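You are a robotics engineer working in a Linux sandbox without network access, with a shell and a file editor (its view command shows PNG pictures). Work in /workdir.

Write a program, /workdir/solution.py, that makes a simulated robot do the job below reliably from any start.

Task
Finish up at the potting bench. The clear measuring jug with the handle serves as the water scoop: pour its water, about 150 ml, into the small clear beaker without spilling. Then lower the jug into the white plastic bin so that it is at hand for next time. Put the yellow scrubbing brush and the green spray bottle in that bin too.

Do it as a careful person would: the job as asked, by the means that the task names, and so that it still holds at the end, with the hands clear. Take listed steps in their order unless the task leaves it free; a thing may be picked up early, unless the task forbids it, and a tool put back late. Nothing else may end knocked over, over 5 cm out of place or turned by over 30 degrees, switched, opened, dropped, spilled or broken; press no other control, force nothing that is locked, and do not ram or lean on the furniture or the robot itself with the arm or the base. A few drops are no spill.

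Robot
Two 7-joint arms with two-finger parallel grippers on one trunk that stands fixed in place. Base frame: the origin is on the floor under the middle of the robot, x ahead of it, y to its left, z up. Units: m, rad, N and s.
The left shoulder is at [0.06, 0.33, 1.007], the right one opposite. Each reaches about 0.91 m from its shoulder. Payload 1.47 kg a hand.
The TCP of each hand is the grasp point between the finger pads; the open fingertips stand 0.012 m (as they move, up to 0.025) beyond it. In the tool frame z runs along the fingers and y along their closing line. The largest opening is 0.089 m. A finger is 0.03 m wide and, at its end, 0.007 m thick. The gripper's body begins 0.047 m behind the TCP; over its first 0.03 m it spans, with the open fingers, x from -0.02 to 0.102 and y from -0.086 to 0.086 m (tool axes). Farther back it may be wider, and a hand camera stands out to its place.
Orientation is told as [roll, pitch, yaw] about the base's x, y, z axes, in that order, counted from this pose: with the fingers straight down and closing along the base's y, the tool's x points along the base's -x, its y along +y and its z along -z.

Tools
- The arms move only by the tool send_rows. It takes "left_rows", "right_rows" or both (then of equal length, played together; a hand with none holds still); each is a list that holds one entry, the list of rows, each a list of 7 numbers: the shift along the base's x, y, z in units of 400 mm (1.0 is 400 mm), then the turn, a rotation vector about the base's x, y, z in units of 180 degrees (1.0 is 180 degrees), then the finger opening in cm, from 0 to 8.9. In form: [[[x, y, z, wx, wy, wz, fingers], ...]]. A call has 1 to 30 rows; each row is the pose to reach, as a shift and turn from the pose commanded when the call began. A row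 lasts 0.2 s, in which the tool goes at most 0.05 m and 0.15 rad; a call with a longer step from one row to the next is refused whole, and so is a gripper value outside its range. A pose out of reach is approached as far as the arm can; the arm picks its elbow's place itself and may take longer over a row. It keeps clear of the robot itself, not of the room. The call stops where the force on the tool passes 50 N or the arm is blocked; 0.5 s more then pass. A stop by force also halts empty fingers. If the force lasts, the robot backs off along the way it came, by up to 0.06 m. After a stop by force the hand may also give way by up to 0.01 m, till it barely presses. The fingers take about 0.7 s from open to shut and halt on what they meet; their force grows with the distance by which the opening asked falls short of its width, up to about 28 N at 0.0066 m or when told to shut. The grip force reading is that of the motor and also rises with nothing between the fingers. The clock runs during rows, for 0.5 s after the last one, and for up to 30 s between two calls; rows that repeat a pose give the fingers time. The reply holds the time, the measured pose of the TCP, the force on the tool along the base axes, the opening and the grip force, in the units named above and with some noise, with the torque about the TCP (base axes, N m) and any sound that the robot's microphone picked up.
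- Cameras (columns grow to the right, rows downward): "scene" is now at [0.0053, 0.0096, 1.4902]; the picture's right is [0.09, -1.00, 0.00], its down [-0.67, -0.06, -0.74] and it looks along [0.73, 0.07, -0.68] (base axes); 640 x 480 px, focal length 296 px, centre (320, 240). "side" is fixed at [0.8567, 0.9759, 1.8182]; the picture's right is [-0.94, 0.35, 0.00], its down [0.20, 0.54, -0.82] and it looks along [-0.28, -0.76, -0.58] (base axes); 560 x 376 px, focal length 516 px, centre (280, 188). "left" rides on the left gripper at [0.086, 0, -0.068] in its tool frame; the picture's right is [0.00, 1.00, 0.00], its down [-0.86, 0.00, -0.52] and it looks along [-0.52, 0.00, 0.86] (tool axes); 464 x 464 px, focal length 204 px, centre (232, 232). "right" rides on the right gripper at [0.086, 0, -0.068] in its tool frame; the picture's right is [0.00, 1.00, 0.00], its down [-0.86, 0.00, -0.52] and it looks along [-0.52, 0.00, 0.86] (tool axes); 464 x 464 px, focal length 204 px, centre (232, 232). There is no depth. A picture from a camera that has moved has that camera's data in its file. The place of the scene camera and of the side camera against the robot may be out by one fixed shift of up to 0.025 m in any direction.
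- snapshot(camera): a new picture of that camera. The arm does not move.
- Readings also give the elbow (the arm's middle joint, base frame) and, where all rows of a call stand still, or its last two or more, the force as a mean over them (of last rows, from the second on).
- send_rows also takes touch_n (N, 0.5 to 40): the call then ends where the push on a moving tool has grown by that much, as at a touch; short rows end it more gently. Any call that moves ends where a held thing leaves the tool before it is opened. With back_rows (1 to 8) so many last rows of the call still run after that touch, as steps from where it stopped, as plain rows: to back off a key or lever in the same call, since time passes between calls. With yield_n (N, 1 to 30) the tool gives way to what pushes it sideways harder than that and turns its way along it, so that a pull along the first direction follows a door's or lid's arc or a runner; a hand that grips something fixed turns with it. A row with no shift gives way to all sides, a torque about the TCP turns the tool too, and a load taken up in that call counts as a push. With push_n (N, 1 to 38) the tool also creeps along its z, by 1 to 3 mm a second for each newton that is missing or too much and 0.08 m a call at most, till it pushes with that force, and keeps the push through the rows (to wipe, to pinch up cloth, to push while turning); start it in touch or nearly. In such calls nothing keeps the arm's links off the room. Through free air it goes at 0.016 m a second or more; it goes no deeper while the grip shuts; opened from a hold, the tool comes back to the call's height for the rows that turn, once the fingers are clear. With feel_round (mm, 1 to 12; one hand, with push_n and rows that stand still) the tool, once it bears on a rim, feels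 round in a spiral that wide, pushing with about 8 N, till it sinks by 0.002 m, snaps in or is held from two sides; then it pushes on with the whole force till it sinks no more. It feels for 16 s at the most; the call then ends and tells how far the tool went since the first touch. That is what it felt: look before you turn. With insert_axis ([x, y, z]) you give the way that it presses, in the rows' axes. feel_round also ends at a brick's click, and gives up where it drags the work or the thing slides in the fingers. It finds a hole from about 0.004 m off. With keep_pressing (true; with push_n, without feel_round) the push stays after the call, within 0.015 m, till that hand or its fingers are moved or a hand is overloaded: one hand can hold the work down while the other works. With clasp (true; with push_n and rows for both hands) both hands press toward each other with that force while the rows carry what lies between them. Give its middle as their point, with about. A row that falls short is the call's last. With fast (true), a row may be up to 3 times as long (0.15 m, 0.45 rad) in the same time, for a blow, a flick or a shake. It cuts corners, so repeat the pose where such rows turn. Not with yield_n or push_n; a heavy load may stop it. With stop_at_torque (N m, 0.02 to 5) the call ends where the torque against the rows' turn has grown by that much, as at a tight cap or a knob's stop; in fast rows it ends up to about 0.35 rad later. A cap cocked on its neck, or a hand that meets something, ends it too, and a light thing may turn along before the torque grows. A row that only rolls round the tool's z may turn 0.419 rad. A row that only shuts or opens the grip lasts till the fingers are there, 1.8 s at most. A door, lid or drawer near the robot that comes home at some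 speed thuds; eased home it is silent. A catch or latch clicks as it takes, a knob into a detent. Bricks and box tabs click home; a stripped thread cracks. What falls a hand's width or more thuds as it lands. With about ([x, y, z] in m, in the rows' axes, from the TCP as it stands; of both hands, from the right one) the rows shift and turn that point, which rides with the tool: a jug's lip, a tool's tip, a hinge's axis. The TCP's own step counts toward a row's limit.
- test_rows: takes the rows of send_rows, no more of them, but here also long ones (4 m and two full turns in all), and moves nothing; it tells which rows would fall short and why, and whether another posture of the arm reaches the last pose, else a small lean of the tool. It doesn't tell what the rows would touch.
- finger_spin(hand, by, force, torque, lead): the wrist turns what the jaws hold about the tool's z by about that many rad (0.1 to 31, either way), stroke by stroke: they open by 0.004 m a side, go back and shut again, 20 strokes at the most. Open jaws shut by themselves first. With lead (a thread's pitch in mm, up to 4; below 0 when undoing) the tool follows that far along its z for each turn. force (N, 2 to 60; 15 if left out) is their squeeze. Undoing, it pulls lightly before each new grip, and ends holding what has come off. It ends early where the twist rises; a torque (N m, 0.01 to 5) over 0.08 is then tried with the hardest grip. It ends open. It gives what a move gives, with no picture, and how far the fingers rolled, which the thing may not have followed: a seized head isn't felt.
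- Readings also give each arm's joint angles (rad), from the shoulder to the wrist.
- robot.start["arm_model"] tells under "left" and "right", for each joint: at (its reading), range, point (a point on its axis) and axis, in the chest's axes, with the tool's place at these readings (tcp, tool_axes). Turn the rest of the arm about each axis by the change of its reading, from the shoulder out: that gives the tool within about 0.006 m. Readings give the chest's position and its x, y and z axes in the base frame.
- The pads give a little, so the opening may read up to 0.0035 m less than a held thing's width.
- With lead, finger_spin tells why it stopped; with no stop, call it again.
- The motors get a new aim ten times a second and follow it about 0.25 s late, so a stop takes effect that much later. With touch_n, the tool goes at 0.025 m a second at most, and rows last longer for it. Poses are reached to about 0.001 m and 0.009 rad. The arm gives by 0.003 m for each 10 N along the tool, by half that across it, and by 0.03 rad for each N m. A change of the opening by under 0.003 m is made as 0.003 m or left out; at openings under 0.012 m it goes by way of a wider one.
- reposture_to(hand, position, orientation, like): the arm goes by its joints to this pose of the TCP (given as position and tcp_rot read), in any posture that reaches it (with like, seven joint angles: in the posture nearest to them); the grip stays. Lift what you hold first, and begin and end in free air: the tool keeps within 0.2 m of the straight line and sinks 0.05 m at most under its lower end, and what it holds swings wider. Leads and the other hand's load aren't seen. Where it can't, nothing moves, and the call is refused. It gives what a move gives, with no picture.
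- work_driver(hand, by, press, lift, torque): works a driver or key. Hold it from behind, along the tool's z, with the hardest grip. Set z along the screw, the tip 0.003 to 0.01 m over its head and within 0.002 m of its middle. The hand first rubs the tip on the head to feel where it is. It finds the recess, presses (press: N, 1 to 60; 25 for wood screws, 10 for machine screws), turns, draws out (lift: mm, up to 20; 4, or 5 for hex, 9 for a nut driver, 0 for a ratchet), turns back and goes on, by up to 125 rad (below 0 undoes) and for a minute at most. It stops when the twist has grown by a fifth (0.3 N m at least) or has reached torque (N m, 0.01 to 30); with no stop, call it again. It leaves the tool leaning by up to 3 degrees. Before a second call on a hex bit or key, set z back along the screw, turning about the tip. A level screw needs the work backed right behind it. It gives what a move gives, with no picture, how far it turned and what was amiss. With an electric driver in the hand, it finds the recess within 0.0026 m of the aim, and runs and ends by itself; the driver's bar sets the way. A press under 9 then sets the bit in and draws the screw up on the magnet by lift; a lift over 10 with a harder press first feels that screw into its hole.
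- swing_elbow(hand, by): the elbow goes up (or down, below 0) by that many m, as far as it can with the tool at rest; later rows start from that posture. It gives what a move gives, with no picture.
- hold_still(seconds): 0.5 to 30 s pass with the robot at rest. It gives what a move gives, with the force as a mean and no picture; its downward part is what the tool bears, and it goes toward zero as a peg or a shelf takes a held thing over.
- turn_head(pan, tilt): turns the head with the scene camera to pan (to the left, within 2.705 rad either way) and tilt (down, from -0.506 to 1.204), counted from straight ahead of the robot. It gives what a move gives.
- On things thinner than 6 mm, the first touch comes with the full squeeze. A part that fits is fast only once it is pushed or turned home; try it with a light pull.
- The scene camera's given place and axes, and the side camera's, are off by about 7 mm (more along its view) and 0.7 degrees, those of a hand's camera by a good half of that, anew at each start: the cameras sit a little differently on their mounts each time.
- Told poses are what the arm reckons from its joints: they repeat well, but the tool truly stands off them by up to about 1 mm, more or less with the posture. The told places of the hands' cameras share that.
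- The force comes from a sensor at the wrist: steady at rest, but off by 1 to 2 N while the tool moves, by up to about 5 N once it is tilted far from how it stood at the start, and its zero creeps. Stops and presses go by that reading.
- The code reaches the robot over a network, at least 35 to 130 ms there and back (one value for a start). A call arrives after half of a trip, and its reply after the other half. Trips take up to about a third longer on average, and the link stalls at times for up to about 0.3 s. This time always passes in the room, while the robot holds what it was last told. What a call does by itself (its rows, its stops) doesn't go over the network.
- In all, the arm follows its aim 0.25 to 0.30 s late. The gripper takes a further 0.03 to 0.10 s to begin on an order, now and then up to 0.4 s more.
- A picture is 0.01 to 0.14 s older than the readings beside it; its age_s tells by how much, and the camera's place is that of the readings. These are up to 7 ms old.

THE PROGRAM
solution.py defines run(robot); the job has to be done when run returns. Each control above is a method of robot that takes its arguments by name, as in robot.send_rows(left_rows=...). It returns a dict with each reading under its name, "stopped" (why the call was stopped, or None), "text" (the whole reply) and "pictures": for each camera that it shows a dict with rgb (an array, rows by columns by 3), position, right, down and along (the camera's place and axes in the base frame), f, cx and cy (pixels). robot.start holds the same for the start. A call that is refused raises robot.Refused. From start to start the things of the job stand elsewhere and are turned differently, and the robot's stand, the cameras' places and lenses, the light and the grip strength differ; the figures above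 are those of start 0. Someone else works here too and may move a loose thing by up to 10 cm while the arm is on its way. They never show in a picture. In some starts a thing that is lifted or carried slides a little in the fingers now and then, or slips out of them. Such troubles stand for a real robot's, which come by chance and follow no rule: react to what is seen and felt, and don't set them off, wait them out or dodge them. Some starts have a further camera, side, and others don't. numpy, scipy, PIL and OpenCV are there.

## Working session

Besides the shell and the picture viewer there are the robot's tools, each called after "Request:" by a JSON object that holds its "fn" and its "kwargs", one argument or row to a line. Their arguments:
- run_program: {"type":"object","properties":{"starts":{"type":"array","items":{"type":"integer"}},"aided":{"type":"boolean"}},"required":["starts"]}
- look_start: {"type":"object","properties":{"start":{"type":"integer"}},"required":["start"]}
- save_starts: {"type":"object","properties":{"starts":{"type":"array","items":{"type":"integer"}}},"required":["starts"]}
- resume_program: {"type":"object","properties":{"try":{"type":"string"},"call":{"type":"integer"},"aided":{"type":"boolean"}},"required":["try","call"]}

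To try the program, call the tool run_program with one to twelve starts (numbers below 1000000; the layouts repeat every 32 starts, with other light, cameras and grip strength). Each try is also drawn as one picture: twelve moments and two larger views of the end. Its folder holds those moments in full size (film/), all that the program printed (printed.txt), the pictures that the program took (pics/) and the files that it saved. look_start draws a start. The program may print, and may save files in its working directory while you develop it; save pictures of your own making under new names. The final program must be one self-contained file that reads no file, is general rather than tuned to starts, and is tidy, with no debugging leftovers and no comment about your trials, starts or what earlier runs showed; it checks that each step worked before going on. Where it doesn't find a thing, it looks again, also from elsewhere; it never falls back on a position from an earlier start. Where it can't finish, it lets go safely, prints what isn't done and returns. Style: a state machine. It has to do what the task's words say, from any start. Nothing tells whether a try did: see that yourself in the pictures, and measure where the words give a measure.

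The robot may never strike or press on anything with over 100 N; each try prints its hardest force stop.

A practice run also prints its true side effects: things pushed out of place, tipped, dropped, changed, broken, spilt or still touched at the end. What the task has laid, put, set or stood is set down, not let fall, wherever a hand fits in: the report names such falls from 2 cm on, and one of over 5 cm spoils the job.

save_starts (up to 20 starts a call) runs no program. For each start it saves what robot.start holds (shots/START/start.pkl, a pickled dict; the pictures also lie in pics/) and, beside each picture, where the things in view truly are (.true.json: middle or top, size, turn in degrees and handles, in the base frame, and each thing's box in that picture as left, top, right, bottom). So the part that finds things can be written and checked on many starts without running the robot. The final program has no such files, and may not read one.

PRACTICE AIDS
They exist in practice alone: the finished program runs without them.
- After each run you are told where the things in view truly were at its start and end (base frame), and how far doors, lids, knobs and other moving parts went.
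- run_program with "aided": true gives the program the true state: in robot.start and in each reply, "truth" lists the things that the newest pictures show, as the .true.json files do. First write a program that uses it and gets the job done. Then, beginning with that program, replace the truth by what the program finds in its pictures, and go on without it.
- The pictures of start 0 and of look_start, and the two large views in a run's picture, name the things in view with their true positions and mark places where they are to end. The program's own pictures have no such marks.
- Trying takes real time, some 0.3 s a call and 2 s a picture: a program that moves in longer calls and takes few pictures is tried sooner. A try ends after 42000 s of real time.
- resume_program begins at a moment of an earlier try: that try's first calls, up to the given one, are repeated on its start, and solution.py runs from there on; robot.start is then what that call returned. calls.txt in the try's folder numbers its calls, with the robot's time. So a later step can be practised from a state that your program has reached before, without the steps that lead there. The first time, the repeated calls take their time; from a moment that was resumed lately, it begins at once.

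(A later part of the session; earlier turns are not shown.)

```bash
cd /workdir && cat src/d_eyes.py | sed -n 330,530p; cat src/e_body.py; cat src/z_slide.py
```

```text
    def sums(self, pose, count=2):
        """The evidence for the pose, and how much there could be, in so many views that show it best."""
        sums = np.array([self.look.fit(sight, pose[None], FINE)[0] for sight in self.sights])
        return sums[np.argsort(-sums[:, 0])[:count]].sum(0)

    def quality(self, pose):
        """The share of the possible evidence. One view will do if the thing is hidden in the others."""
        one, two = (evidence / max(possible, self.look.least_seen)
                    for evidence, possible in (self.sums(pose, 1), self.sums(pose)))
        return max(0.85 * one, two)

    def shows(self, pose, expected=False):
        """Whether there is enough evidence. Less will do where the thing was expected."""
        return self.quality(pose) > self.look.enough * (0.7 if expected else 1.0)

    def nudged(self, pose, offsets):
        """The pose shifted, and turned about the thing's middle, by each of the offsets (count, 6)."""
        middle = shift(*self.shape.middle[0])
        return advance(pose @ middle, offsets[:, :3], offsets[:, 3:]) @ invert(middle)

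    def settle(self, pose, distance, leeway, rounds):
        """The best pose about this far from the given one. A standing thing stays on its foot."""
        fallen, span = has_fallen(pose), np.ptp(self.shape.points[:, 0])
        spread = distance * np.array([1, 1, 0.3 * fallen, 6 * fallen, 6 * fallen, 2.5 / span])
        worth = 0.0005 * self.sums(pose)[1]

        def score(offsets):
            return self.score(self.nudged(pose, offsets), leeway) - worth * length(offsets / (spread + 1e-9))

        return self.nudged(pose, search(score, spread, rounds * (1 + fallen), self.look.tries)[None])[0]

    def near(self, pose):
        return self.settle(self.settle(pose, 0.005, MIDDLING, 5), 0.002, FINE, 6)

    def likeliest(self, poses, count):
        scores = np.concatenate([sum(self.look.rough(sight, part) for sight in self.sights)
                                 for part in np.array_split(poses, len(poses) // 2000 + 1)])
        return poses[np.argsort(-scores)[:count]]

    def among(self, low, high, attitude=np.eye(4)):
        """The best pose with this attitude, turned any way, between two corners of a patch of the bench."""
        low = np.maximum(low, (self.world.front, self.world.right_end))
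        high = np.maximum(np.minimum(high, (self.world.wall, 1.0)), low + 0.01)
        if self.look.round and tilt_of(attitude) == 0:
            spots = self.likeliest(grid(*map(np.arange, low, high, (0.006, 0.006))), 80)
            spots = spots[:, None] @ shift(*combinations(*[np.linspace(-0.003, 0.003, 5)] * 2))
            closest = self.score(spots.reshape(-1, 4, 4)).reshape(len(spots), -1).argmax(1)
            poses = (spots[range(len(spots)), closest, None] @ turn_z(rad(np.arange(0, 360, 10)))).reshape(-1, 4, 4)
        else:
            poses = grid(*map(np.arange, low, high, (0.018, 0.018)), rad(np.arange(0, 360, 20))) @ attitude
        poses = self.likeliest(poses, 200)
        poses = poses[np.argsort(-self.score(poses, MIDDLING))]
        tries = []
        while len(poses) and len(tries) < 4:
            tries.append(self.settle(poses[0], 0.005, MIDDLING, 4))
            move, spin = difference(poses[0], poses)
            poses = poses[(length(move) > (0.012 if self.look.round else 0.03)) | (length(spin) > 0.5)]
        return self.near(tries[np.argmax(self.score(np.array(tries)))])

    def around(self, pose, reach=0.13):
        """The thing where it was, unless it clearly fits better somewhere close by. None if it doesn't show."""
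        here = self.near(pose)
        middle = carry_points(pose, self.shape.middle)[0, :2]
        attitudes = self.shape.lying() if has_fallen(pose) else [np.eye(4)]
        there = self.better(here, [self.among(middle - reach, middle + reach, attitude) for attitude in attitudes])
        return there if self.shows(there, not has_moved(pose, there, 0.004, np.inf)) else None

    def anywhere(self, may_lie, unless=None):
        """The best pose on the whole bench, unless the given one is about as good. None if it doesn't show."""
        attitudes, leftmost = ([np.eye(4), *self.shape.lying()], 0.9) if may_lie else ([np.eye(4)], 0.7)
        poses = [] if unless is None else [unless]
        poses += [self.among((-1, -1), (2, leftmost), attitude) for attitude in attitudes]
        pose = self.better(poses[0], poses[1:])
        return pose if self.shows(pose) else None

    def better(self, pose, rivals):
        """The best of the rivals if it is clearly better than the pose, else the pose."""
        scores = [self.score(each[None])[0] for each in (pose, *rivals)]
        scores[0] += 0.08 * abs(scores[0])
        return (pose, *rivals)[np.argmax(scores)]

    def as_seen(self, tool, hold):
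        """The hold as the hand's camera sees it. At this short range it differs a little from the true one."""
        play = np.repeat([0.0015, 0.02], 3)
        worth = 0.01 * self.sums(tool @ invert(hold))[1]

        def score(offsets, leeway):
            strain = np.sum((offsets / play) ** 2, 1)
            return self.score(tool @ motions(offsets) @ invert(hold), leeway) - worth * strain

        rough = search(lambda offsets: score(offsets, MIDDLING), play, 6, self.look.tries)
        fine = rough + search(lambda more: score(rough + more, FINE), play / 2, 8, self.look.tries)
        return hold @ invert(motions(fine[None])[0])

    def slide(self, tool, seen, catches):
        """How the thing has moved in the tool's frame since it was seen: not at all, unless that shows clearly."""
        loose, clear_gain = SLIDES["caught" if catches else self.name]
        worth = 0.01 * self.sums(tool @ invert(seen))[1]
        down = -tool[2, :3] * (1, 0, 1) / (length(tool[2, [0, 2]]) + 1e-9)
        ways = np.array([down, np.cross(down, (0, 1, 0)), (0, 1, 0)])

        def slides(offsets):
            return motions(np.c_[offsets[:, :3] @ ways, offsets[:, 3:]])

        def score(offsets, play=loose, leeway=FINE):
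            strain = np.sum((offsets / play) ** 2, 1) + (np.minimum(offsets[:, 0], 0) / 0.002) ** 2
            return self.score(tool @ slides(offsets) @ invert(seen), leeway) - worth * strain

        def close_in(offsets, spread, play=loose, leeway=FINE):
            return offsets + search(lambda more: score(offsets + more, play, leeway), spread * play, 8, self.look.tries)

        same = close_in(np.zeros(6), 0.45, STILL)
        firsts = same, close_in(same, 1.0, leeway=COARSE)
        others = np.array([close_in(close_in(first, 0.3, leeway=MIDDLING), 0.15) for first in firsts])
        gains = score(others) - score(same[None])
        best = slides(others)[np.argmax(gains)]
        return best if gains.max() > clear_gain * worth and self.shows(tool @ best @ invert(seen)) else np.eye(4)


def find_bench(views):
    """The bench's front edge and right end, from where wood shows at its height."""
    xs, ys = np.arange(0.15, 1.15, 0.004), np.arange(-1.0, 0.6, 0.01)
    wood = sum(sample(Sight(view).evidence("wood"), view.project(bench_grid(xs, ys))) for view in views)
    deep = round(BENCH_DEPTH / 0.004)
    first = np.argmax(np.convolve(wood[:, ys > -0.5].sum(1), np.ones(deep), "valid"))
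    end = np.argmin(np.cumsum(wood[first:first + deep].sum(0)))
    return xs[first], min(ys[end], -0.5)


def find_clutter(views, world):
    """Low boxes over the patches of the bench where no wood shows and no known thing is."""
    xs, ys = np.arange(world.front + 0.02, world.wall - 0.02, 0.01), np.arange(world.right_end + 0.03, 0.9, 0.01)
    seen = []
    for view in views:
        known = view.mask([carry_points(pose, SHAPES[name].points) for name, pose in world.things.items()])
        evidence = Sight(view).evidence("wood") * (1 - cv2.dilate(known, np.ones((7, 7))))
        seen.append(sample(evidence, view.project(bench_grid(xs, ys))))
    covered = (np.min(seen, 0) < -0.1) & (np.max(seen, 0) < 0.5)
    patches, _ = ndimage.label(ndimage.binary_opening(ndimage.binary_closing(covered), np.ones((5, 5))))
    return [box_solid((xs[x][0] - 0.025, ys[y][0] - 0.025, BENCH), (xs[x][-1] + 0.025, ys[y][-1] + 0.025, BENCH + 0.04))
            for x, y in ndimage.find_objects(patches)]


def scene_offset(view, world):
    """How far the head's camera is off its told place, from the things that the hands' cameras have found."""
    finders = [Finder(name, [view], world) for name in world.things]
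    possible = [max(finder.sums(world.things[finder.name])[1], finder.look.least_seen) for finder in finders]

    def score(offsets):
        back = shift(*-(offsets @ view.axes.T).T)
        return sum(finder.score(back @ world.things[finder.name], MIDDLING) / most
                   for finder, most in zip(finders, possible))
    return view.camera.offset + search(score, (0.012, 0.012, 0.012), 12, 48)


class Eyes:
    """The hands' cameras and the head's."""

    def __init__(self, body):
        self.body = body
        self.cameras = {name: Camera() for name in (*HANDS, "scene")}
        self.first_views = [self.view_of(hand, body.readings["pictures"][hand]) for hand in HANDS]
        self.overview = None      # the hands' first views of the whole bench

    def view_of(self, name, picture):
        hand = (self.body.tool(name), self.body.width(name)) if name in HANDS else None
        return View(picture, self.cameras[name], hand)

    def look(self, *names):
        """New pictures of these cameras, or of all."""
        return [self.view_of(name, self.body.picture(name)) for name in names or self.cameras]

    def get_bearings(self, views):
        """Learns from a picture of each camera how it sees and sits, and returns a first map of the bench."""
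        *self.overview, scene_view = views
        for view in views:
            view.camera.wood = view.wood
        for view, first_view in zip(self.overview, self.first_views):
            view.camera.offset = mount_offset([view, first_view])
        world = World(*find_bench(self.overview), {}, [])
        for name in SHAPES:
            pose = Finder(name, self.overview, world).anywhere(may_lie=False)
            if pose is not None:
                world = world.moved(name, pose)
        if world.things:
            scene_view.camera.offset = scene_offset(scene_view, world)
        return world

    def with_clutter(self, world):
        return replace(world, clutter=find_clutter(self.overview, world))


# ---------------------------------------------------------------- driving the robot

class Trouble(Exception):
    """A step did not go as it should."""


class Body:
    """The robot's controls, with the latest readings."""

    def __init__(self, robot):
        self.robot = robot
        self.readings = dict(robot.start)
        self.arms = {hand: Arm(robot.start, hand) for hand in HANDS}
        self.fingers = {hand: self.width(hand) for hand in HANDS}     # the opening last asked for

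    def call(self, control, **arguments):
        try:
            reply = getattr(self.robot, control)(**arguments)
        except self.robot.Refused as refusal:
            raise Trouble(f"{control} was refused: {refusal}") from refusal
        self.readings.update(reply)
        return reply

    def tool(self, hand):
        pose = shift(*self.readings[hand + "_position"])
        pose[:3, :3] = Rotation.from_euler("xyz", self.readings[hand + "_tcp_rot"]).as_matrix()
        return pose @ FINGERS_DOWN

    def joints(self, hand):
        return np.array(self.readings[hand + "_joint angles"])

    def width(self, hand):
        return self.readings[hand + "_width"]

    def load(self, hand):
        """The downward force on the hand at rest. Only differences at one attitude of the tool mean much."""
        return -self.call("hold_still", seconds=1.0)[hand + "_mean force"][2]

    def send(self, hand, poses, **options):
        """One call that leads through the poses, a row for each. Returns why it stopped, if it did."""
        move, spin = difference(self.tool(hand), np.array(poses))
        rows = np.c_[move / 0.4, spin / np.pi, np.full(len(poses), min(100 * self.fingers[hand], 8.9))]
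        return self.call("send_rows", **{hand + "_rows": [rows.tolist()]}, **options)["stopped"]

    def rows_to(self, hand, route, pace, twist):
        poses, start = [], self.tool(hand)
        for end in route:
            move, spin = difference(start, end)
            count = int(max(length(move) / pace, length(spin) / twist)) + 1
            poses += [advance(start, move * k / count, spin * k / count) for k in range(1, count + 1)]
            start = end
        return poses

    def follow(self, hand, route, pace=0.03, twist=0.1, **options):
        """Moves in straight lines through the route's poses. Pace (m) and twist (rad) are the steps of a row."""
        poses = self.rows_to(hand, route, pace, twist)
        for part in np.array_split(poses, -(-len(poses) // 29)):
            stopped = self.send(hand, self.rows_to(hand, part[:1], 0.045, 0.14)[-2:] + list(part[1:]), **options)
            if not stopped and has_moved(self.tool(hand), part[-1], 0.004, 0.04):
                stopped = self.send(hand, self.rows_to(hand, part[-1:], pace / 2, twist / 2)[:30], **options)
            if stopped:
                raise Trouble(f"the {hand} hand was stopped: {stopped}")
            if has_moved(self.tool(hand), part[-1], 0.012, 0.08):
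                raise Trouble(f"the {hand} hand fell short")

    def lower_until_borne(self, hand, depth):
        """Goes straight down, gently, until something takes the load off the hand or stops it twice at one height."""
        hanging, lowest, last_touch = self.load(hand), shift(z=-depth) @ self.tool(hand), np.inf
        for _ in range(12):
            stopped = self.send(hand, self.rows_to(hand, [lowest], 0.002, 0.1)[:30], touch_n=3.5)
            if stopped and "blocked" in stopped:
                break
            if stopped:
                self.send(hand, [shift(z=-0.0012) @ self.tool(hand)])
                if hanging - self.load(hand) > 1.5 or last_touch - self.tool(hand)[2, 3] < 0.0008:
                    return
                last_touch = self.tool(hand)[2, 3]
            if self.tool(hand)[2, 3] < lowest[2, 3] + 0.002:
                break
        raise Trouble(f"nothing took the load off the {hand} hand")

    def set_fingers(self, hand, opening):
        self.fingers[hand] = opening
        self.send(hand, [self.tool(hand)])
        self.call("hold_still", seconds=0.5)
        return self.width(hand)

    def swing(self, hand, joints):
        """Goes to a posture by the joints. A call that is refused, or ends in another posture, is repeated."""
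        tool = self.arms[hand].forward(joints[None])[0][0]
        angles = Rotation.from_matrix((tool @ invert(FINGERS_DOWN))[:3, :3]).as_euler("xyz")
        for _ in range(3):
            with suppress(Trouble):
                reply = self.call("reposture_to", hand=hand, position=tool[:3, 3].tolist(),
                                  orientation=angles.tolist(), like=joints.tolist())
                if reply["stopped"] or np.abs(self.joints(hand) - joints).max() < 0.5:
                    break
        if has_moved(self.tool(hand), tool, 0.015, 0.1):
            raise Trouble(f"the {hand} arm did not get to its posture")

    def picture(self, camera):
        return self.call("snapshot", camera=camera)["pictures"][camera]




def run(robot):
    import json
    exp = json.load(open("/workdir/exp.json"))
    np.set_printoptions(precision=3, suppress=True, linewidth=200)
    job = Job(robot); body = job.body
    job.begin(); job.survey(); job.left_to_stow = lambda: ["bottle"]; job.times_emptied, job.water_out = 1, 1.5
    dice = np.random.default_rng(int(abs(body.joints("left")).sum() * 1e4) + exp.get("seed", 0))
    def angle(g): return abs(round(np.degrees(np.arctan2(-g.tool[1, 2], -g.tool[0, 2]))))
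    def truth(label):
        hand = job.errand.hand if job.errand else "left"
        r = body.call("snapshot", camera=hand); t = next((x for x in r.get("truth") or [] if x["name"] == "plant mister"), None)
        print(f"   {label} t={body.readings['time_s']:.0f} w={1000*body.width(hand):.0f}", t and (t["centre"], "yaw", t["yaw"], "tilt", t.get("tilt"), "foot", t.get("foot_top_z")), "F", body.readings[hand + "_contact_force"])
    follow = body.follow
    def loud(*a, **k):
        try: return follow(*a, **k)
        except Trouble as trouble:
            print("   follow:", k, str(trouble)[:120]); raise
    body.follow = loud
    duck = job.duck_out
    def duck_out():
        truth("borne"); duck(); truth("ducked")
    job.duck_out = duck_out
    wants = exp["angles"]; done = 0
    for trial in range(exp["trials"] * 2):
        if done >= exp["trials"]: break
        want, nxt = wants[done % len(wants)], wants[(done + 1) % len(wants)]
        troubled = False
        try:
            job.errand = None; job.errands_begun["bottle"] = 1; job.tight = False; job.given_up = {}; job.stowed = set(); job.blocked_spots = []
            if "bottle" not in job.world.things: break
            if has_fallen(job.world.things["bottle"]):
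                state = job.choose()
                if job.errand is None: break
                inject = False
            else:
                best = None
                stow = not job.world.in_bin("bottle") and dice.random() < 0.5
                for inject, exact in ((True, True), (True, False), (False, False)):
                    for hand in HANDS:
                        grips = [g for g in job.grips["bottle"] if not inject or (g.catches and (angle(g) == want or not exact))]
                        p = job.planner(hand, "bottle"); takes = p.takes(grips, job.lookout[hand], 8)
                        ways = p.stows(takes) if stow and inject else p.shifts(takes, (0.62, 0.22 * p.arm.outward))
                        if len(ways):
                            off = np.abs(np.abs(np.degrees(wrap(yaw_of(ways.goal) - np.pi))) - (nxt if inject else want))
                            k = np.argmin(ways.cost + 0.1 * off); c = ways.cost[k] + 0.1 * off[k]
                            if best is None or c < best[0]: best = (c, Errand("bottle", hand, grips[ways.choice[k]], ways.hover[k], None if stow and inject else ways.goal[k]))
                    if best: break
                if not best: print("no way"); break
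                job.errand = best[1]; state = job.approach
            e = job.errand; print(f"trial {done} around {angle(e.grip)} {e.hand} inject {inject} to {'bin' if e.spot is None else 'bench'}")
            injected = not inject; names = []
            for _ in range(30):
                name = state.__name__
                if name in ("survey", "choose"): break
                names.append(name)
                try:
                    if name == "bring" and not injected:
                        injected = True; done += 1
                        body.follow(e.hand, [shift(z=0.02) @ body.tool(e.hand)], pace=0.01)
                        T = body.tool(e.hand); step = np.r_[dice.normal(0, 0.008, 2), 0] - 0.008 * T[:3, 2] * (1, 1, 0)
                        n = int(dice.integers(1, 4)); wide = dice.choice([3.55, 3.7])
                        rows = [[*(step * k / 0.4), 0, 0, 0, wide if 1 < k <= 1 + n else 0] for k in range(1, 7)]
                        body.call("send_rows", **{e.hand + "_rows": [rows]}); body.set_fingers(e.hand, 0.0)
                        truth("slid"); job.check_hold()
                        m, s = difference(e.grip.tool, e.hold); P = job.world.things["bottle"]
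                        print("   est", np.round(1000 * m), np.round(np.degrees(s)), carry_points(P, np.array([[-0.0075, 0, 0.1125]]))[0], round(np.degrees(yaw_of(P))), round(np.degrees(tilt_of(P))))
                        if e.has_slid and e.spot is not None and not job.world.in_bin("bottle") and dice.random() < 0.6: state = job.put_back; continue
                    if name == "check_place":
                        truth("left"); print("   goal", carry_points(e.goal, np.array([[-0.0075, 0, 0.1125]]))[0], round(np.degrees(yaw_of(e.goal))), "in bin" * job.world.in_bin("bottle"))
                    state = state()
                except Trouble as trouble:
                    print(f"   Trouble in {name}: {str(trouble)[:90]}"); state = job.recover; troubled = True
            print("   ", *names)
            if troubled or "bottle" not in job.world.things or has_fallen(job.world.things["bottle"]):
                job.stowed = set(); job.survey()
        except Trouble as trouble:
            print("broken", trouble); job.let_go(); job.survey()
    job.let_go()
```

```bash
cd /workdir && cat src/c_plan.py | sed -n 1,220p
```

```text
# ---------------------------------------------------------------- ways to grip

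@dataclass
class Grip:
    tool: np.ndarray       # the tool's pose in the thing's frame
    way_out: np.ndarray    # the direction, in the thing's frame, from which the hand comes
    opening: float         # of the fingers, before and after
    width: float           # what they read when shut on it
    cost: float
    catches: bool          # whether the thing, if it slides, comes to rest on the fingers
    high_cost: float       # what comes on top if the thing is to be lifted over the bin's rim with it

    def backed_off(self, distance):
        return shift(*self.way_out * distance) @ self.tool

    def leaving(self, hold):
        """The open hand's way out. To get from under what may rest on it, it first ducks below where it gripped."""
        first = shift(z=-0.008) @ self.tool if self.catches else hold
        return np.array([first, shift(*self.way_out * HOVER) @ first])


def make_grip(tool, opening, width, cost, rise=0.0, catches=False, high_cost=0.0):
    way_out = (0, 0, rise) - tool[:3, 2]
    return Grip(tool, way_out / length(way_out), opening, width, cost, catches, high_cost)


def jug_grip(around, lean, side, cost):
    """A deep pinch of the wall. It holds far more twist than a pinch of the narrow handle."""
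    depth = 0.111 + 0.023 * lean
    at = shift(0.048 + 0.066 * depth, side * 0.0065 * np.sin(lean), depth)
    tool = turn_z(around) @ at @ turn_y(rad(5)) @ turn_z(side * np.pi / 2) @ turn_y(lean) @ FINGERS_DOWN
    return make_grip(tool, 0.044, 0.007, cost, rise=0.7)


def pouring_grips():
    """Beside the handle, leaning toward the spout, so that the hand's camera has the lip in view."""
    return [jug_grip(-side * rad(around), rad(lean), side, 0.01 * abs(around - 75) + 0.02 * abs(lean - 30))
            for side in (-1, 1) for around in (50, 75, 100) for lean in (25, 35, 45)]


def jug_grips():
    return [jug_grip(rad(way * around), rad(lean), side, 0.01 * abs(lean - 25))
            for way in (-1, 1) for around in (45, 80, 115) for side in (-1, 1) for lean in (5, 25, 45)]


def brush_grips():
    """By its handle, or by the edge of its block if it lies on its side."""
    grips = []
    for end, lean, roll in itertools.product((0, np.pi), (-15, 0, 15, 30, 45), (0, -18, 18)):
        tool = place(-0.006, 0, 0.070, end) @ turn_x(rad(roll)) @ turn_y(rad(lean)) @ FINGERS_DOWN
        grips.append(make_grip(tool, HALF_OPEN, 0.0255, 0.015 * abs(lean - 10) + 0.15 * abs(roll), rise=0.5))
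    for side, end, lean in itertools.product((-1, 1), (0, np.pi), (0, 20, 40)):
        edge = shift(-0.005, side * 0.026, 0.017) @ turn_x(-side * rad(95))
        grips.append(make_grip(edge @ turn_z(end) @ turn_y(rad(lean)) @ FINGERS_DOWN, 0.06, 0.036, 2.0))
    return grips


def bottle_grips():
    """By the collar, where the head catches on the fingers if it slides, or by the head. All spare the trigger."""
    grips = []
    angles = [(45, 78), *itertools.product((65, 85, 100), (66, 78))]
    for side, (around, lean) in itertools.product((-1, 1), angles):
        height = 0.152 - 0.0006 * (78 - lean)
        tool = place(0, 0, height, side * rad(around)) @ turn_y(rad(lean)) @ FINGERS_DOWN @ shift(z=-0.01)
        cost = 0.015 * around + 0.1 * max(around - 85, 0) + 0.05 * (78 - lean)
        grips.append(make_grip(tool, HALF_OPEN if around < 50 else 0.046, 0.032, cost, catches=True))
    for end, lean in itertools.product((0, np.pi), rad([-15, 0, 20, 40, 55, 70, 82])):
        x, z = -0.018 * np.sin(lean) * bool(end), 0.184 + 0.025 * np.cos(lean) + 0.015 * abs(np.sin(lean))
        tool = place(x, 0, z, end) @ turn_y(lean) @ FINGERS_DOWN
        grips.append(make_grip(tool, HALF_OPEN, 0.024, 3.5, rise=0.3, high_cost=16.0))
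    return grips


def raising_grips():
    """For a bottle that lies on its side: by the collar, with the fingertips just clear of the bench."""
    return [make_grip(place(0, 0, 0.157, side * np.pi / 2) @ turn_y(rad(lean)) @ FINGERS_DOWN @ shift(z=-back),
                      0.046, 0.032, 0.05 * abs(90 - lean))
            for side in (-1, 1) for lean, back in ((90, 0.012), (76, 0.015), (103, 0.013))]


# ---------------------------------------------------------------- planning

HOVER, CLOSE_BY = 0.13, 0.06      # how far from its grip the hand stops to look
FARTHEST_BACK = -0.75             # of the shoulder's second joint, in a posture that is reached by the joints
USUAL_COST, REGRIP_COST, LYING_COST = 5.0, 8.0, 14.0      # of stowing a thing, and what comes on top
FAILED_COST = 2.5                 # of a grip, for each time that it has come to nothing
EASY_REACH = 0.60                 # from a shoulder, for a thing that lies on the bench
LAST_DROP = 0.035                 # how far over its spot a thing is when it starts straight down
# Heights of a carried thing's foot over the bench, each with its cost.
OVER_BENCH = ((0.045, 0.0), (0.125, 2.5))
OVER_RIM = ((0.122, 2.2), (0.142, 0.7), (0.185, 1.1))
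# The lip during the pour: the jug's tilt in degrees, how far short of the beaker's middle, how high over its rim.
POUR_PATH = np.array([(20, 0.05, 0.085), (45, 0.028, 0.042), (62, 0.016, 0.019), (78, 0.016, 0.012),
                      (100, 0.012, 0.012)])
POUR_PATH[:, 0] = rad(POUR_PATH[:, 0])


def pouring_pose(beaker, heading, extra, tilt):
    """The jug's pose at a tilt. Its handle points along the heading; the lip is raised by the extra height."""
    back, up = (np.interp(tilt, POUR_PATH[:, 0], POUR_PATH[:, i]) for i in (1, 2))
    over = place(beaker[0, 3], beaker[1, 3], BENCH + BEAKER_HEIGHT + extra, heading)
    return over @ shift(back, 0, up) @ turn_y(-tilt) @ shift(*-JUG_LIP)


def gap_cost(gap):
    return 5 * np.maximum(1 - gap / 0.03, 0) ** 2


def cell_of(poses, size=0.03):
    """A number that is the same for poses close together."""
    return (np.round(poses[:, :2, 3] / size) @ (1000, 10) + np.round(yaw_of(poses) / rad(60))).astype(int)


class Plans:
    """Alternatives that are played through together: arrays with one entry for each."""

    def __init__(self, **columns):
        self.__dict__.update(columns)

    def __len__(self):
        return len(self.cost)

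    def __getitem__(self, index):
        return Plans(**{name: column[index] for name, column in vars(self).items()})

    def branch(self, **options):
        """Each alternative once with each of the options."""
        count = len(next(iter(options.values())))
        out = self[np.repeat(np.arange(len(self)), count)]
        vars(out).update({name: np.asarray(values)[np.tile(np.arange(count), len(self))]
                          for name, values in options.items()})
        return out

    def best(self, count, kinds=None, guess=0.0):
        """The cheapest ones, but spread over the kinds."""
        cost = self.cost + guess
        order = np.argsort(cost)
        if kinds is not None:
            seen = {}
            rank = [next(seen.setdefault(kind, itertools.count())) for kind in kinds[order].tolist()]
            order = order[np.argsort(cost[order] + 0.7 * np.array(rank), kind="stable")]
        return self[order[:count]]


class Planner:
    """Plays moves through for one arm and one thing, in a world with the other arm at rest.

    A tight planner is content with narrower gaps, tries more grips, and rights a tilted thing only on its way.
    """

    def __init__(self, arm, world, other_arm, name=None, tight=False):
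        self.arm, self.world, self.name, self.tight = arm, world, name, tight
        self.margin, self.breadth = (0.002, 4) if tight else (0.006, 1)
        self.around = world.obstacles(without=name) + other_arm + [arm.column()]
        self.room = self.around + [world.bench()] + arm.trunk()
        self.elbow_room = world.obstacles(without=name) + [world.bench()]
        self.target = solids_at(name, world.things[name]) if name in world.things else []

    def hand_gap(self, tools, solids):
        return clearance(carry_points(tools, HAND_BALLS[:, :3]), HAND_BALLS[:, 3], solids)

    def gap(self, joints, grip=None, standing=False):
        """The least gap to the room, of the arm and of the thing held with the grip."""
        tool, links = self.arm.balls(joints)
        gap = np.min([self.hand_gap(tool, self.room),
                      clearance(links, LINK_RADII, self.room + (self.target if standing else [])),
                      clearance(links[:, -1:], ELBOW_REACH, self.elbow_room)], 0)
        if grip is not None:
            gap = np.minimum(gap, clearance(carry_points(tool @ invert(grip), SHAPES[self.name].points), 0.0,
                                            self.around))
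        return gap

    def stretch(self, tools):
        """How far the arm must stretch at the least for these poses: 0 at ease, 1 at its full length."""
        wrist = tools[..., :3, 3] - 0.247 * tools[..., :3, 2] - self.arm.shoulder
        along = np.sum(wrist * tools[..., :3, 2], -1)
        across = np.sqrt(np.maximum(np.sum(wrist ** 2, -1) - along ** 2, 0))
        return np.maximum(np.hypot(along, across - 0.076) - 0.55, 0) / 0.095

    def play(self, plans, route, holding=False, standing=False):
        """Follows each route (alternatives, poses, 4, 4) in straight lines; keeps and prices those that work."""
        good = self.stretch(route).max(1) < 1
        plans, route = plans[good], route[good]
        if not len(plans):
            return plans
        joints, grips = plans.joints.copy(), plans.grip if holding else None
        first_gap = self.gap(joints, grips, standing)
        least_gap = np.minimum(self.margin, first_gap - 0.002)     # what starts out closer may not get closer still
        least_room = np.minimum(0.07, self.arm.joint_room(joints) - 0.02)
        gap, room, travel = np.full(len(plans), 1.0), np.full(len(plans), 1.0), np.zeros(len(plans))
        route = np.concatenate([self.arm.forward(joints)[0][:, None], route], 1)
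        alive = np.ones(len(plans), bool)
        for leg in range(route.shape[1] - 1):
            move, spin = difference(route[:, leg], route[:, leg + 1])
            steps = np.ceil(np.maximum(length(move) / 0.02, length(spin) / 0.12) + 1e-6)
            for step in range(1, int(steps.max()) + 1):
                now = np.flatnonzero(alive & (steps >= step))
                if not len(now):
                    break
                share = (step / steps[now])[:, None]
                target = advance(route[now, leg], share * move[now], share * spin[now])
                change, _ = self.arm.correction(joints[now], target)
                rest, error = self.arm.correction(joints[now] + change, target)
                joints[now] += change + rest
                travel[now] += length(change)
                gap[now] = np.minimum(gap[now], self.gap(joints[now], grips[now] if holding else None, standing))
                room[now] = np.minimum(room[now], self.arm.joint_room(joints[now]))
                alive[now] = ((error < 0.008) & (np.abs(change).max(1) < 0.45) & (gap[now] > least_gap[now])
                              & (room[now] > least_room[now]))
        plans.joints = joints
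        plans.cost = plans.cost + 0.15 * travel + gap_cost(gap) + 4 * np.maximum(1 - room / 0.4, 0) ** 2
        return plans[alive]

    def swing_gap(self, start, end):
        """The least gap on the way from postures to postures by the joints."""
        share = np.linspace(0, 1, 25)[1:, None, None]
        joints = (start + share * (end - start)).reshape(-1, 7)
        gap = np.minimum(self.gap(joints, standing=True), self.hand_gap(self.arm.forward(joints)[0], self.target))
        return gap.reshape(24, -1).min(0)
```

```bash
cd /workdir && cat ev_hold.py; echo ------; cat mk_caught.py; ls v/collar | wc -l; cat sub.py
```

```text
"""ev_hold.py NAME [exec-string]: replays check_hold over all recorded holds of that thing."""
from rv import *
name=sys.argv[1]
if len(sys.argv)>2: exec(sys.argv[2])
cases=[c for c in pickle.load(open('hold_cases.pkl','rb')) if c['name']==name]
worst=[]; t0=time.time()
for c in cases:
    pic={**c['pic'],'rgb':cv2.imdecode(c['pic']['rgb'],1)}; v=View(pic,Camera(**c['cam']),(c['tool'],c['width'])); f=Finder(name,[v],World(**c['world'])); tool=c['tool']
    D=np.eye(4)
    if c['seen'] is None: hold=c['grip']; seen=f.as_seen(tool,hold)
    else:
        D=f.slide(tool,seen,name=='bottle' and 0.1<c['grip'][2,3]<0.18); hold,seen=np.array([hold,seen])@invert(D)
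    P=tool@invert(hold); a=errs(name,P,c['truth'][0]); e=np.abs(a[:-1]).max(); worst.append((e,abs(a[-1])))
    mv,sp=difference(np.eye(4),D)
    if e>7 or abs(a[-1])>4 or length(mv)>0: print(c['run'],c['call'],[t for t in c['tags'] if t in('take','bring','draw_in','recover','pour','tip_back')],'err',a,'true tilt',c['truth'][0].get('tilt',0),'D',np.round(1000*mv),np.round(np.degrees(sp)),'q',round(f.quality(tool@invert(seen)),2))
w=np.array(worst); print(len(w),'median',np.median(w,0),'>7mm',(w[:,0]>7).sum(),'>4deg',(w[:,1]>4).sum(),round(time.time()-t0))
------
"""Collects the hand views of the bottle held by its collar, from recorded runs with truth -> v/collar/RUN.pkl"""
from rv import *
import os
os.makedirs('v/collar',exist_ok=True)
def truth_hold(t,tool,grip):
    """The true pose: of those that match the told figures, the one with the collar between the fingers."""
    corners=np.array(CEN['bottle'])+combinations(*[(-a/2,a/2) for a in t['size']]).T; best=None
    for p,r in ((0,0),(-.25,.25),(-.25,-.25),(.25,.25),(.25,-.25)):
        G=tool@motions(np.array([[0,0,0,0,p,r]]))[0]@invert(grip)
        def res(x):
            P=advance(G,x[:3],x[3:]); z=carry_points(P,corners)[:,2]; L=invert(tool)@P; s=-L[0,3]/L[0,2]; c=L[:3,3]+s*L[:3,2]
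            r=[*(carry_points(P,np.array([CEN['bottle']]))[0]-t['centre'])/0.0005,(np.degrees(tilt_of(P))-t.get('tilt',0))/0.4,np.degrees(wrap(yaw_of(P)-rad(t['yaw'])))/0.6,c[1]/0.001,(c[2]-0.01)/0.004]
            if 'foot_top_z' in t: r+=[(z.min()-t['foot_top_z'][0])/0.0005,(z.max()-t['foot_top_z'][1])/0.0005]
            return np.array(r)
        s=least_squares(res,np.zeros(6),x_scale=[.001]*3+[.01]*3)
        if best is None or s.cost<best[0]: best=(s.cost,advance(G,s.x[:3],s.x[3:]))
    return best[1],best[0]
for d in sorted(glob.glob('runs/0[1-9]?_*')):
    out=f'v/collar/{d[5:]}.pkl'
    if os.path.exists(out) or not os.path.exists(d+'/fits.pkl'): continue
    st,log=pickle.load(open(d+'/log.pkl','rb')); cases=[]
    for e in log:
        er=e['errand']
        if not er or er['hold'] is None or e['camera']!=er['hand'] or er['name']!='bottle' or 'check_hold' not in e['tags']: continue
        g=er['grip']
        if not (0.14<g[2,3]<0.16 and abs(g[2,2])>0.15 and -g[2,2]<0.45 and length(g[:2,3])<0.0105): continue
        t=[t for t in e['truth'] or [] if t['name']==TN['bottle']]
        if not t: continue
        tool=tool_of(e['readings'],er['hand']); P,cost=truth_hold(t[0],tool,g)
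        cases.append(dict(run=d[5:],call=e['call'],grip=g,seen=er['seen'],true=P,cost=cost,tags=e['tags'],world=e['world'],cam=e['cams'][er['hand']],tool=tool,width=e['readings'][er['hand']+'_width'],pic=e['pictures'][e['camera']]))
    pickle.dump(cases,open(out,'wb')); del st,log
n=0
for f in sorted(glob.glob('v/collar/*.pkl')):
    for c in pickle.load(open(f,'rb')):
        n+=1; g=c['grip']; m,s=difference(np.eye(4),invert(c['tool'])@c['true']@g)
        if length(m)>0.004 or length(s)>rad(4): print(c['run'],c['call'],'around',round(np.degrees(np.arctan2(-g[1,2],-g[0,2]))),'lean',round(np.degrees(np.arccos(-g[2,2]))),'w',round(1000*c['width']),np.round(1000*m),np.round(np.degrees(s)),f"cost {c['cost']:.1f}",[t for t in c['tags'] if t in('take','bring','draw_in','recover')])
print(n)
90
def sub(p,*pairs):
    p='/workdir/'+p; s=open(p).read()
    for a,b in pairs:
        if isinstance(a,tuple): a=s[s.index(a[0]):s.index(a[1],s.index(a[0]))]
        assert a in s,(p,a); s=s.replace(a,b)
    open(p,'w').write(s)
```

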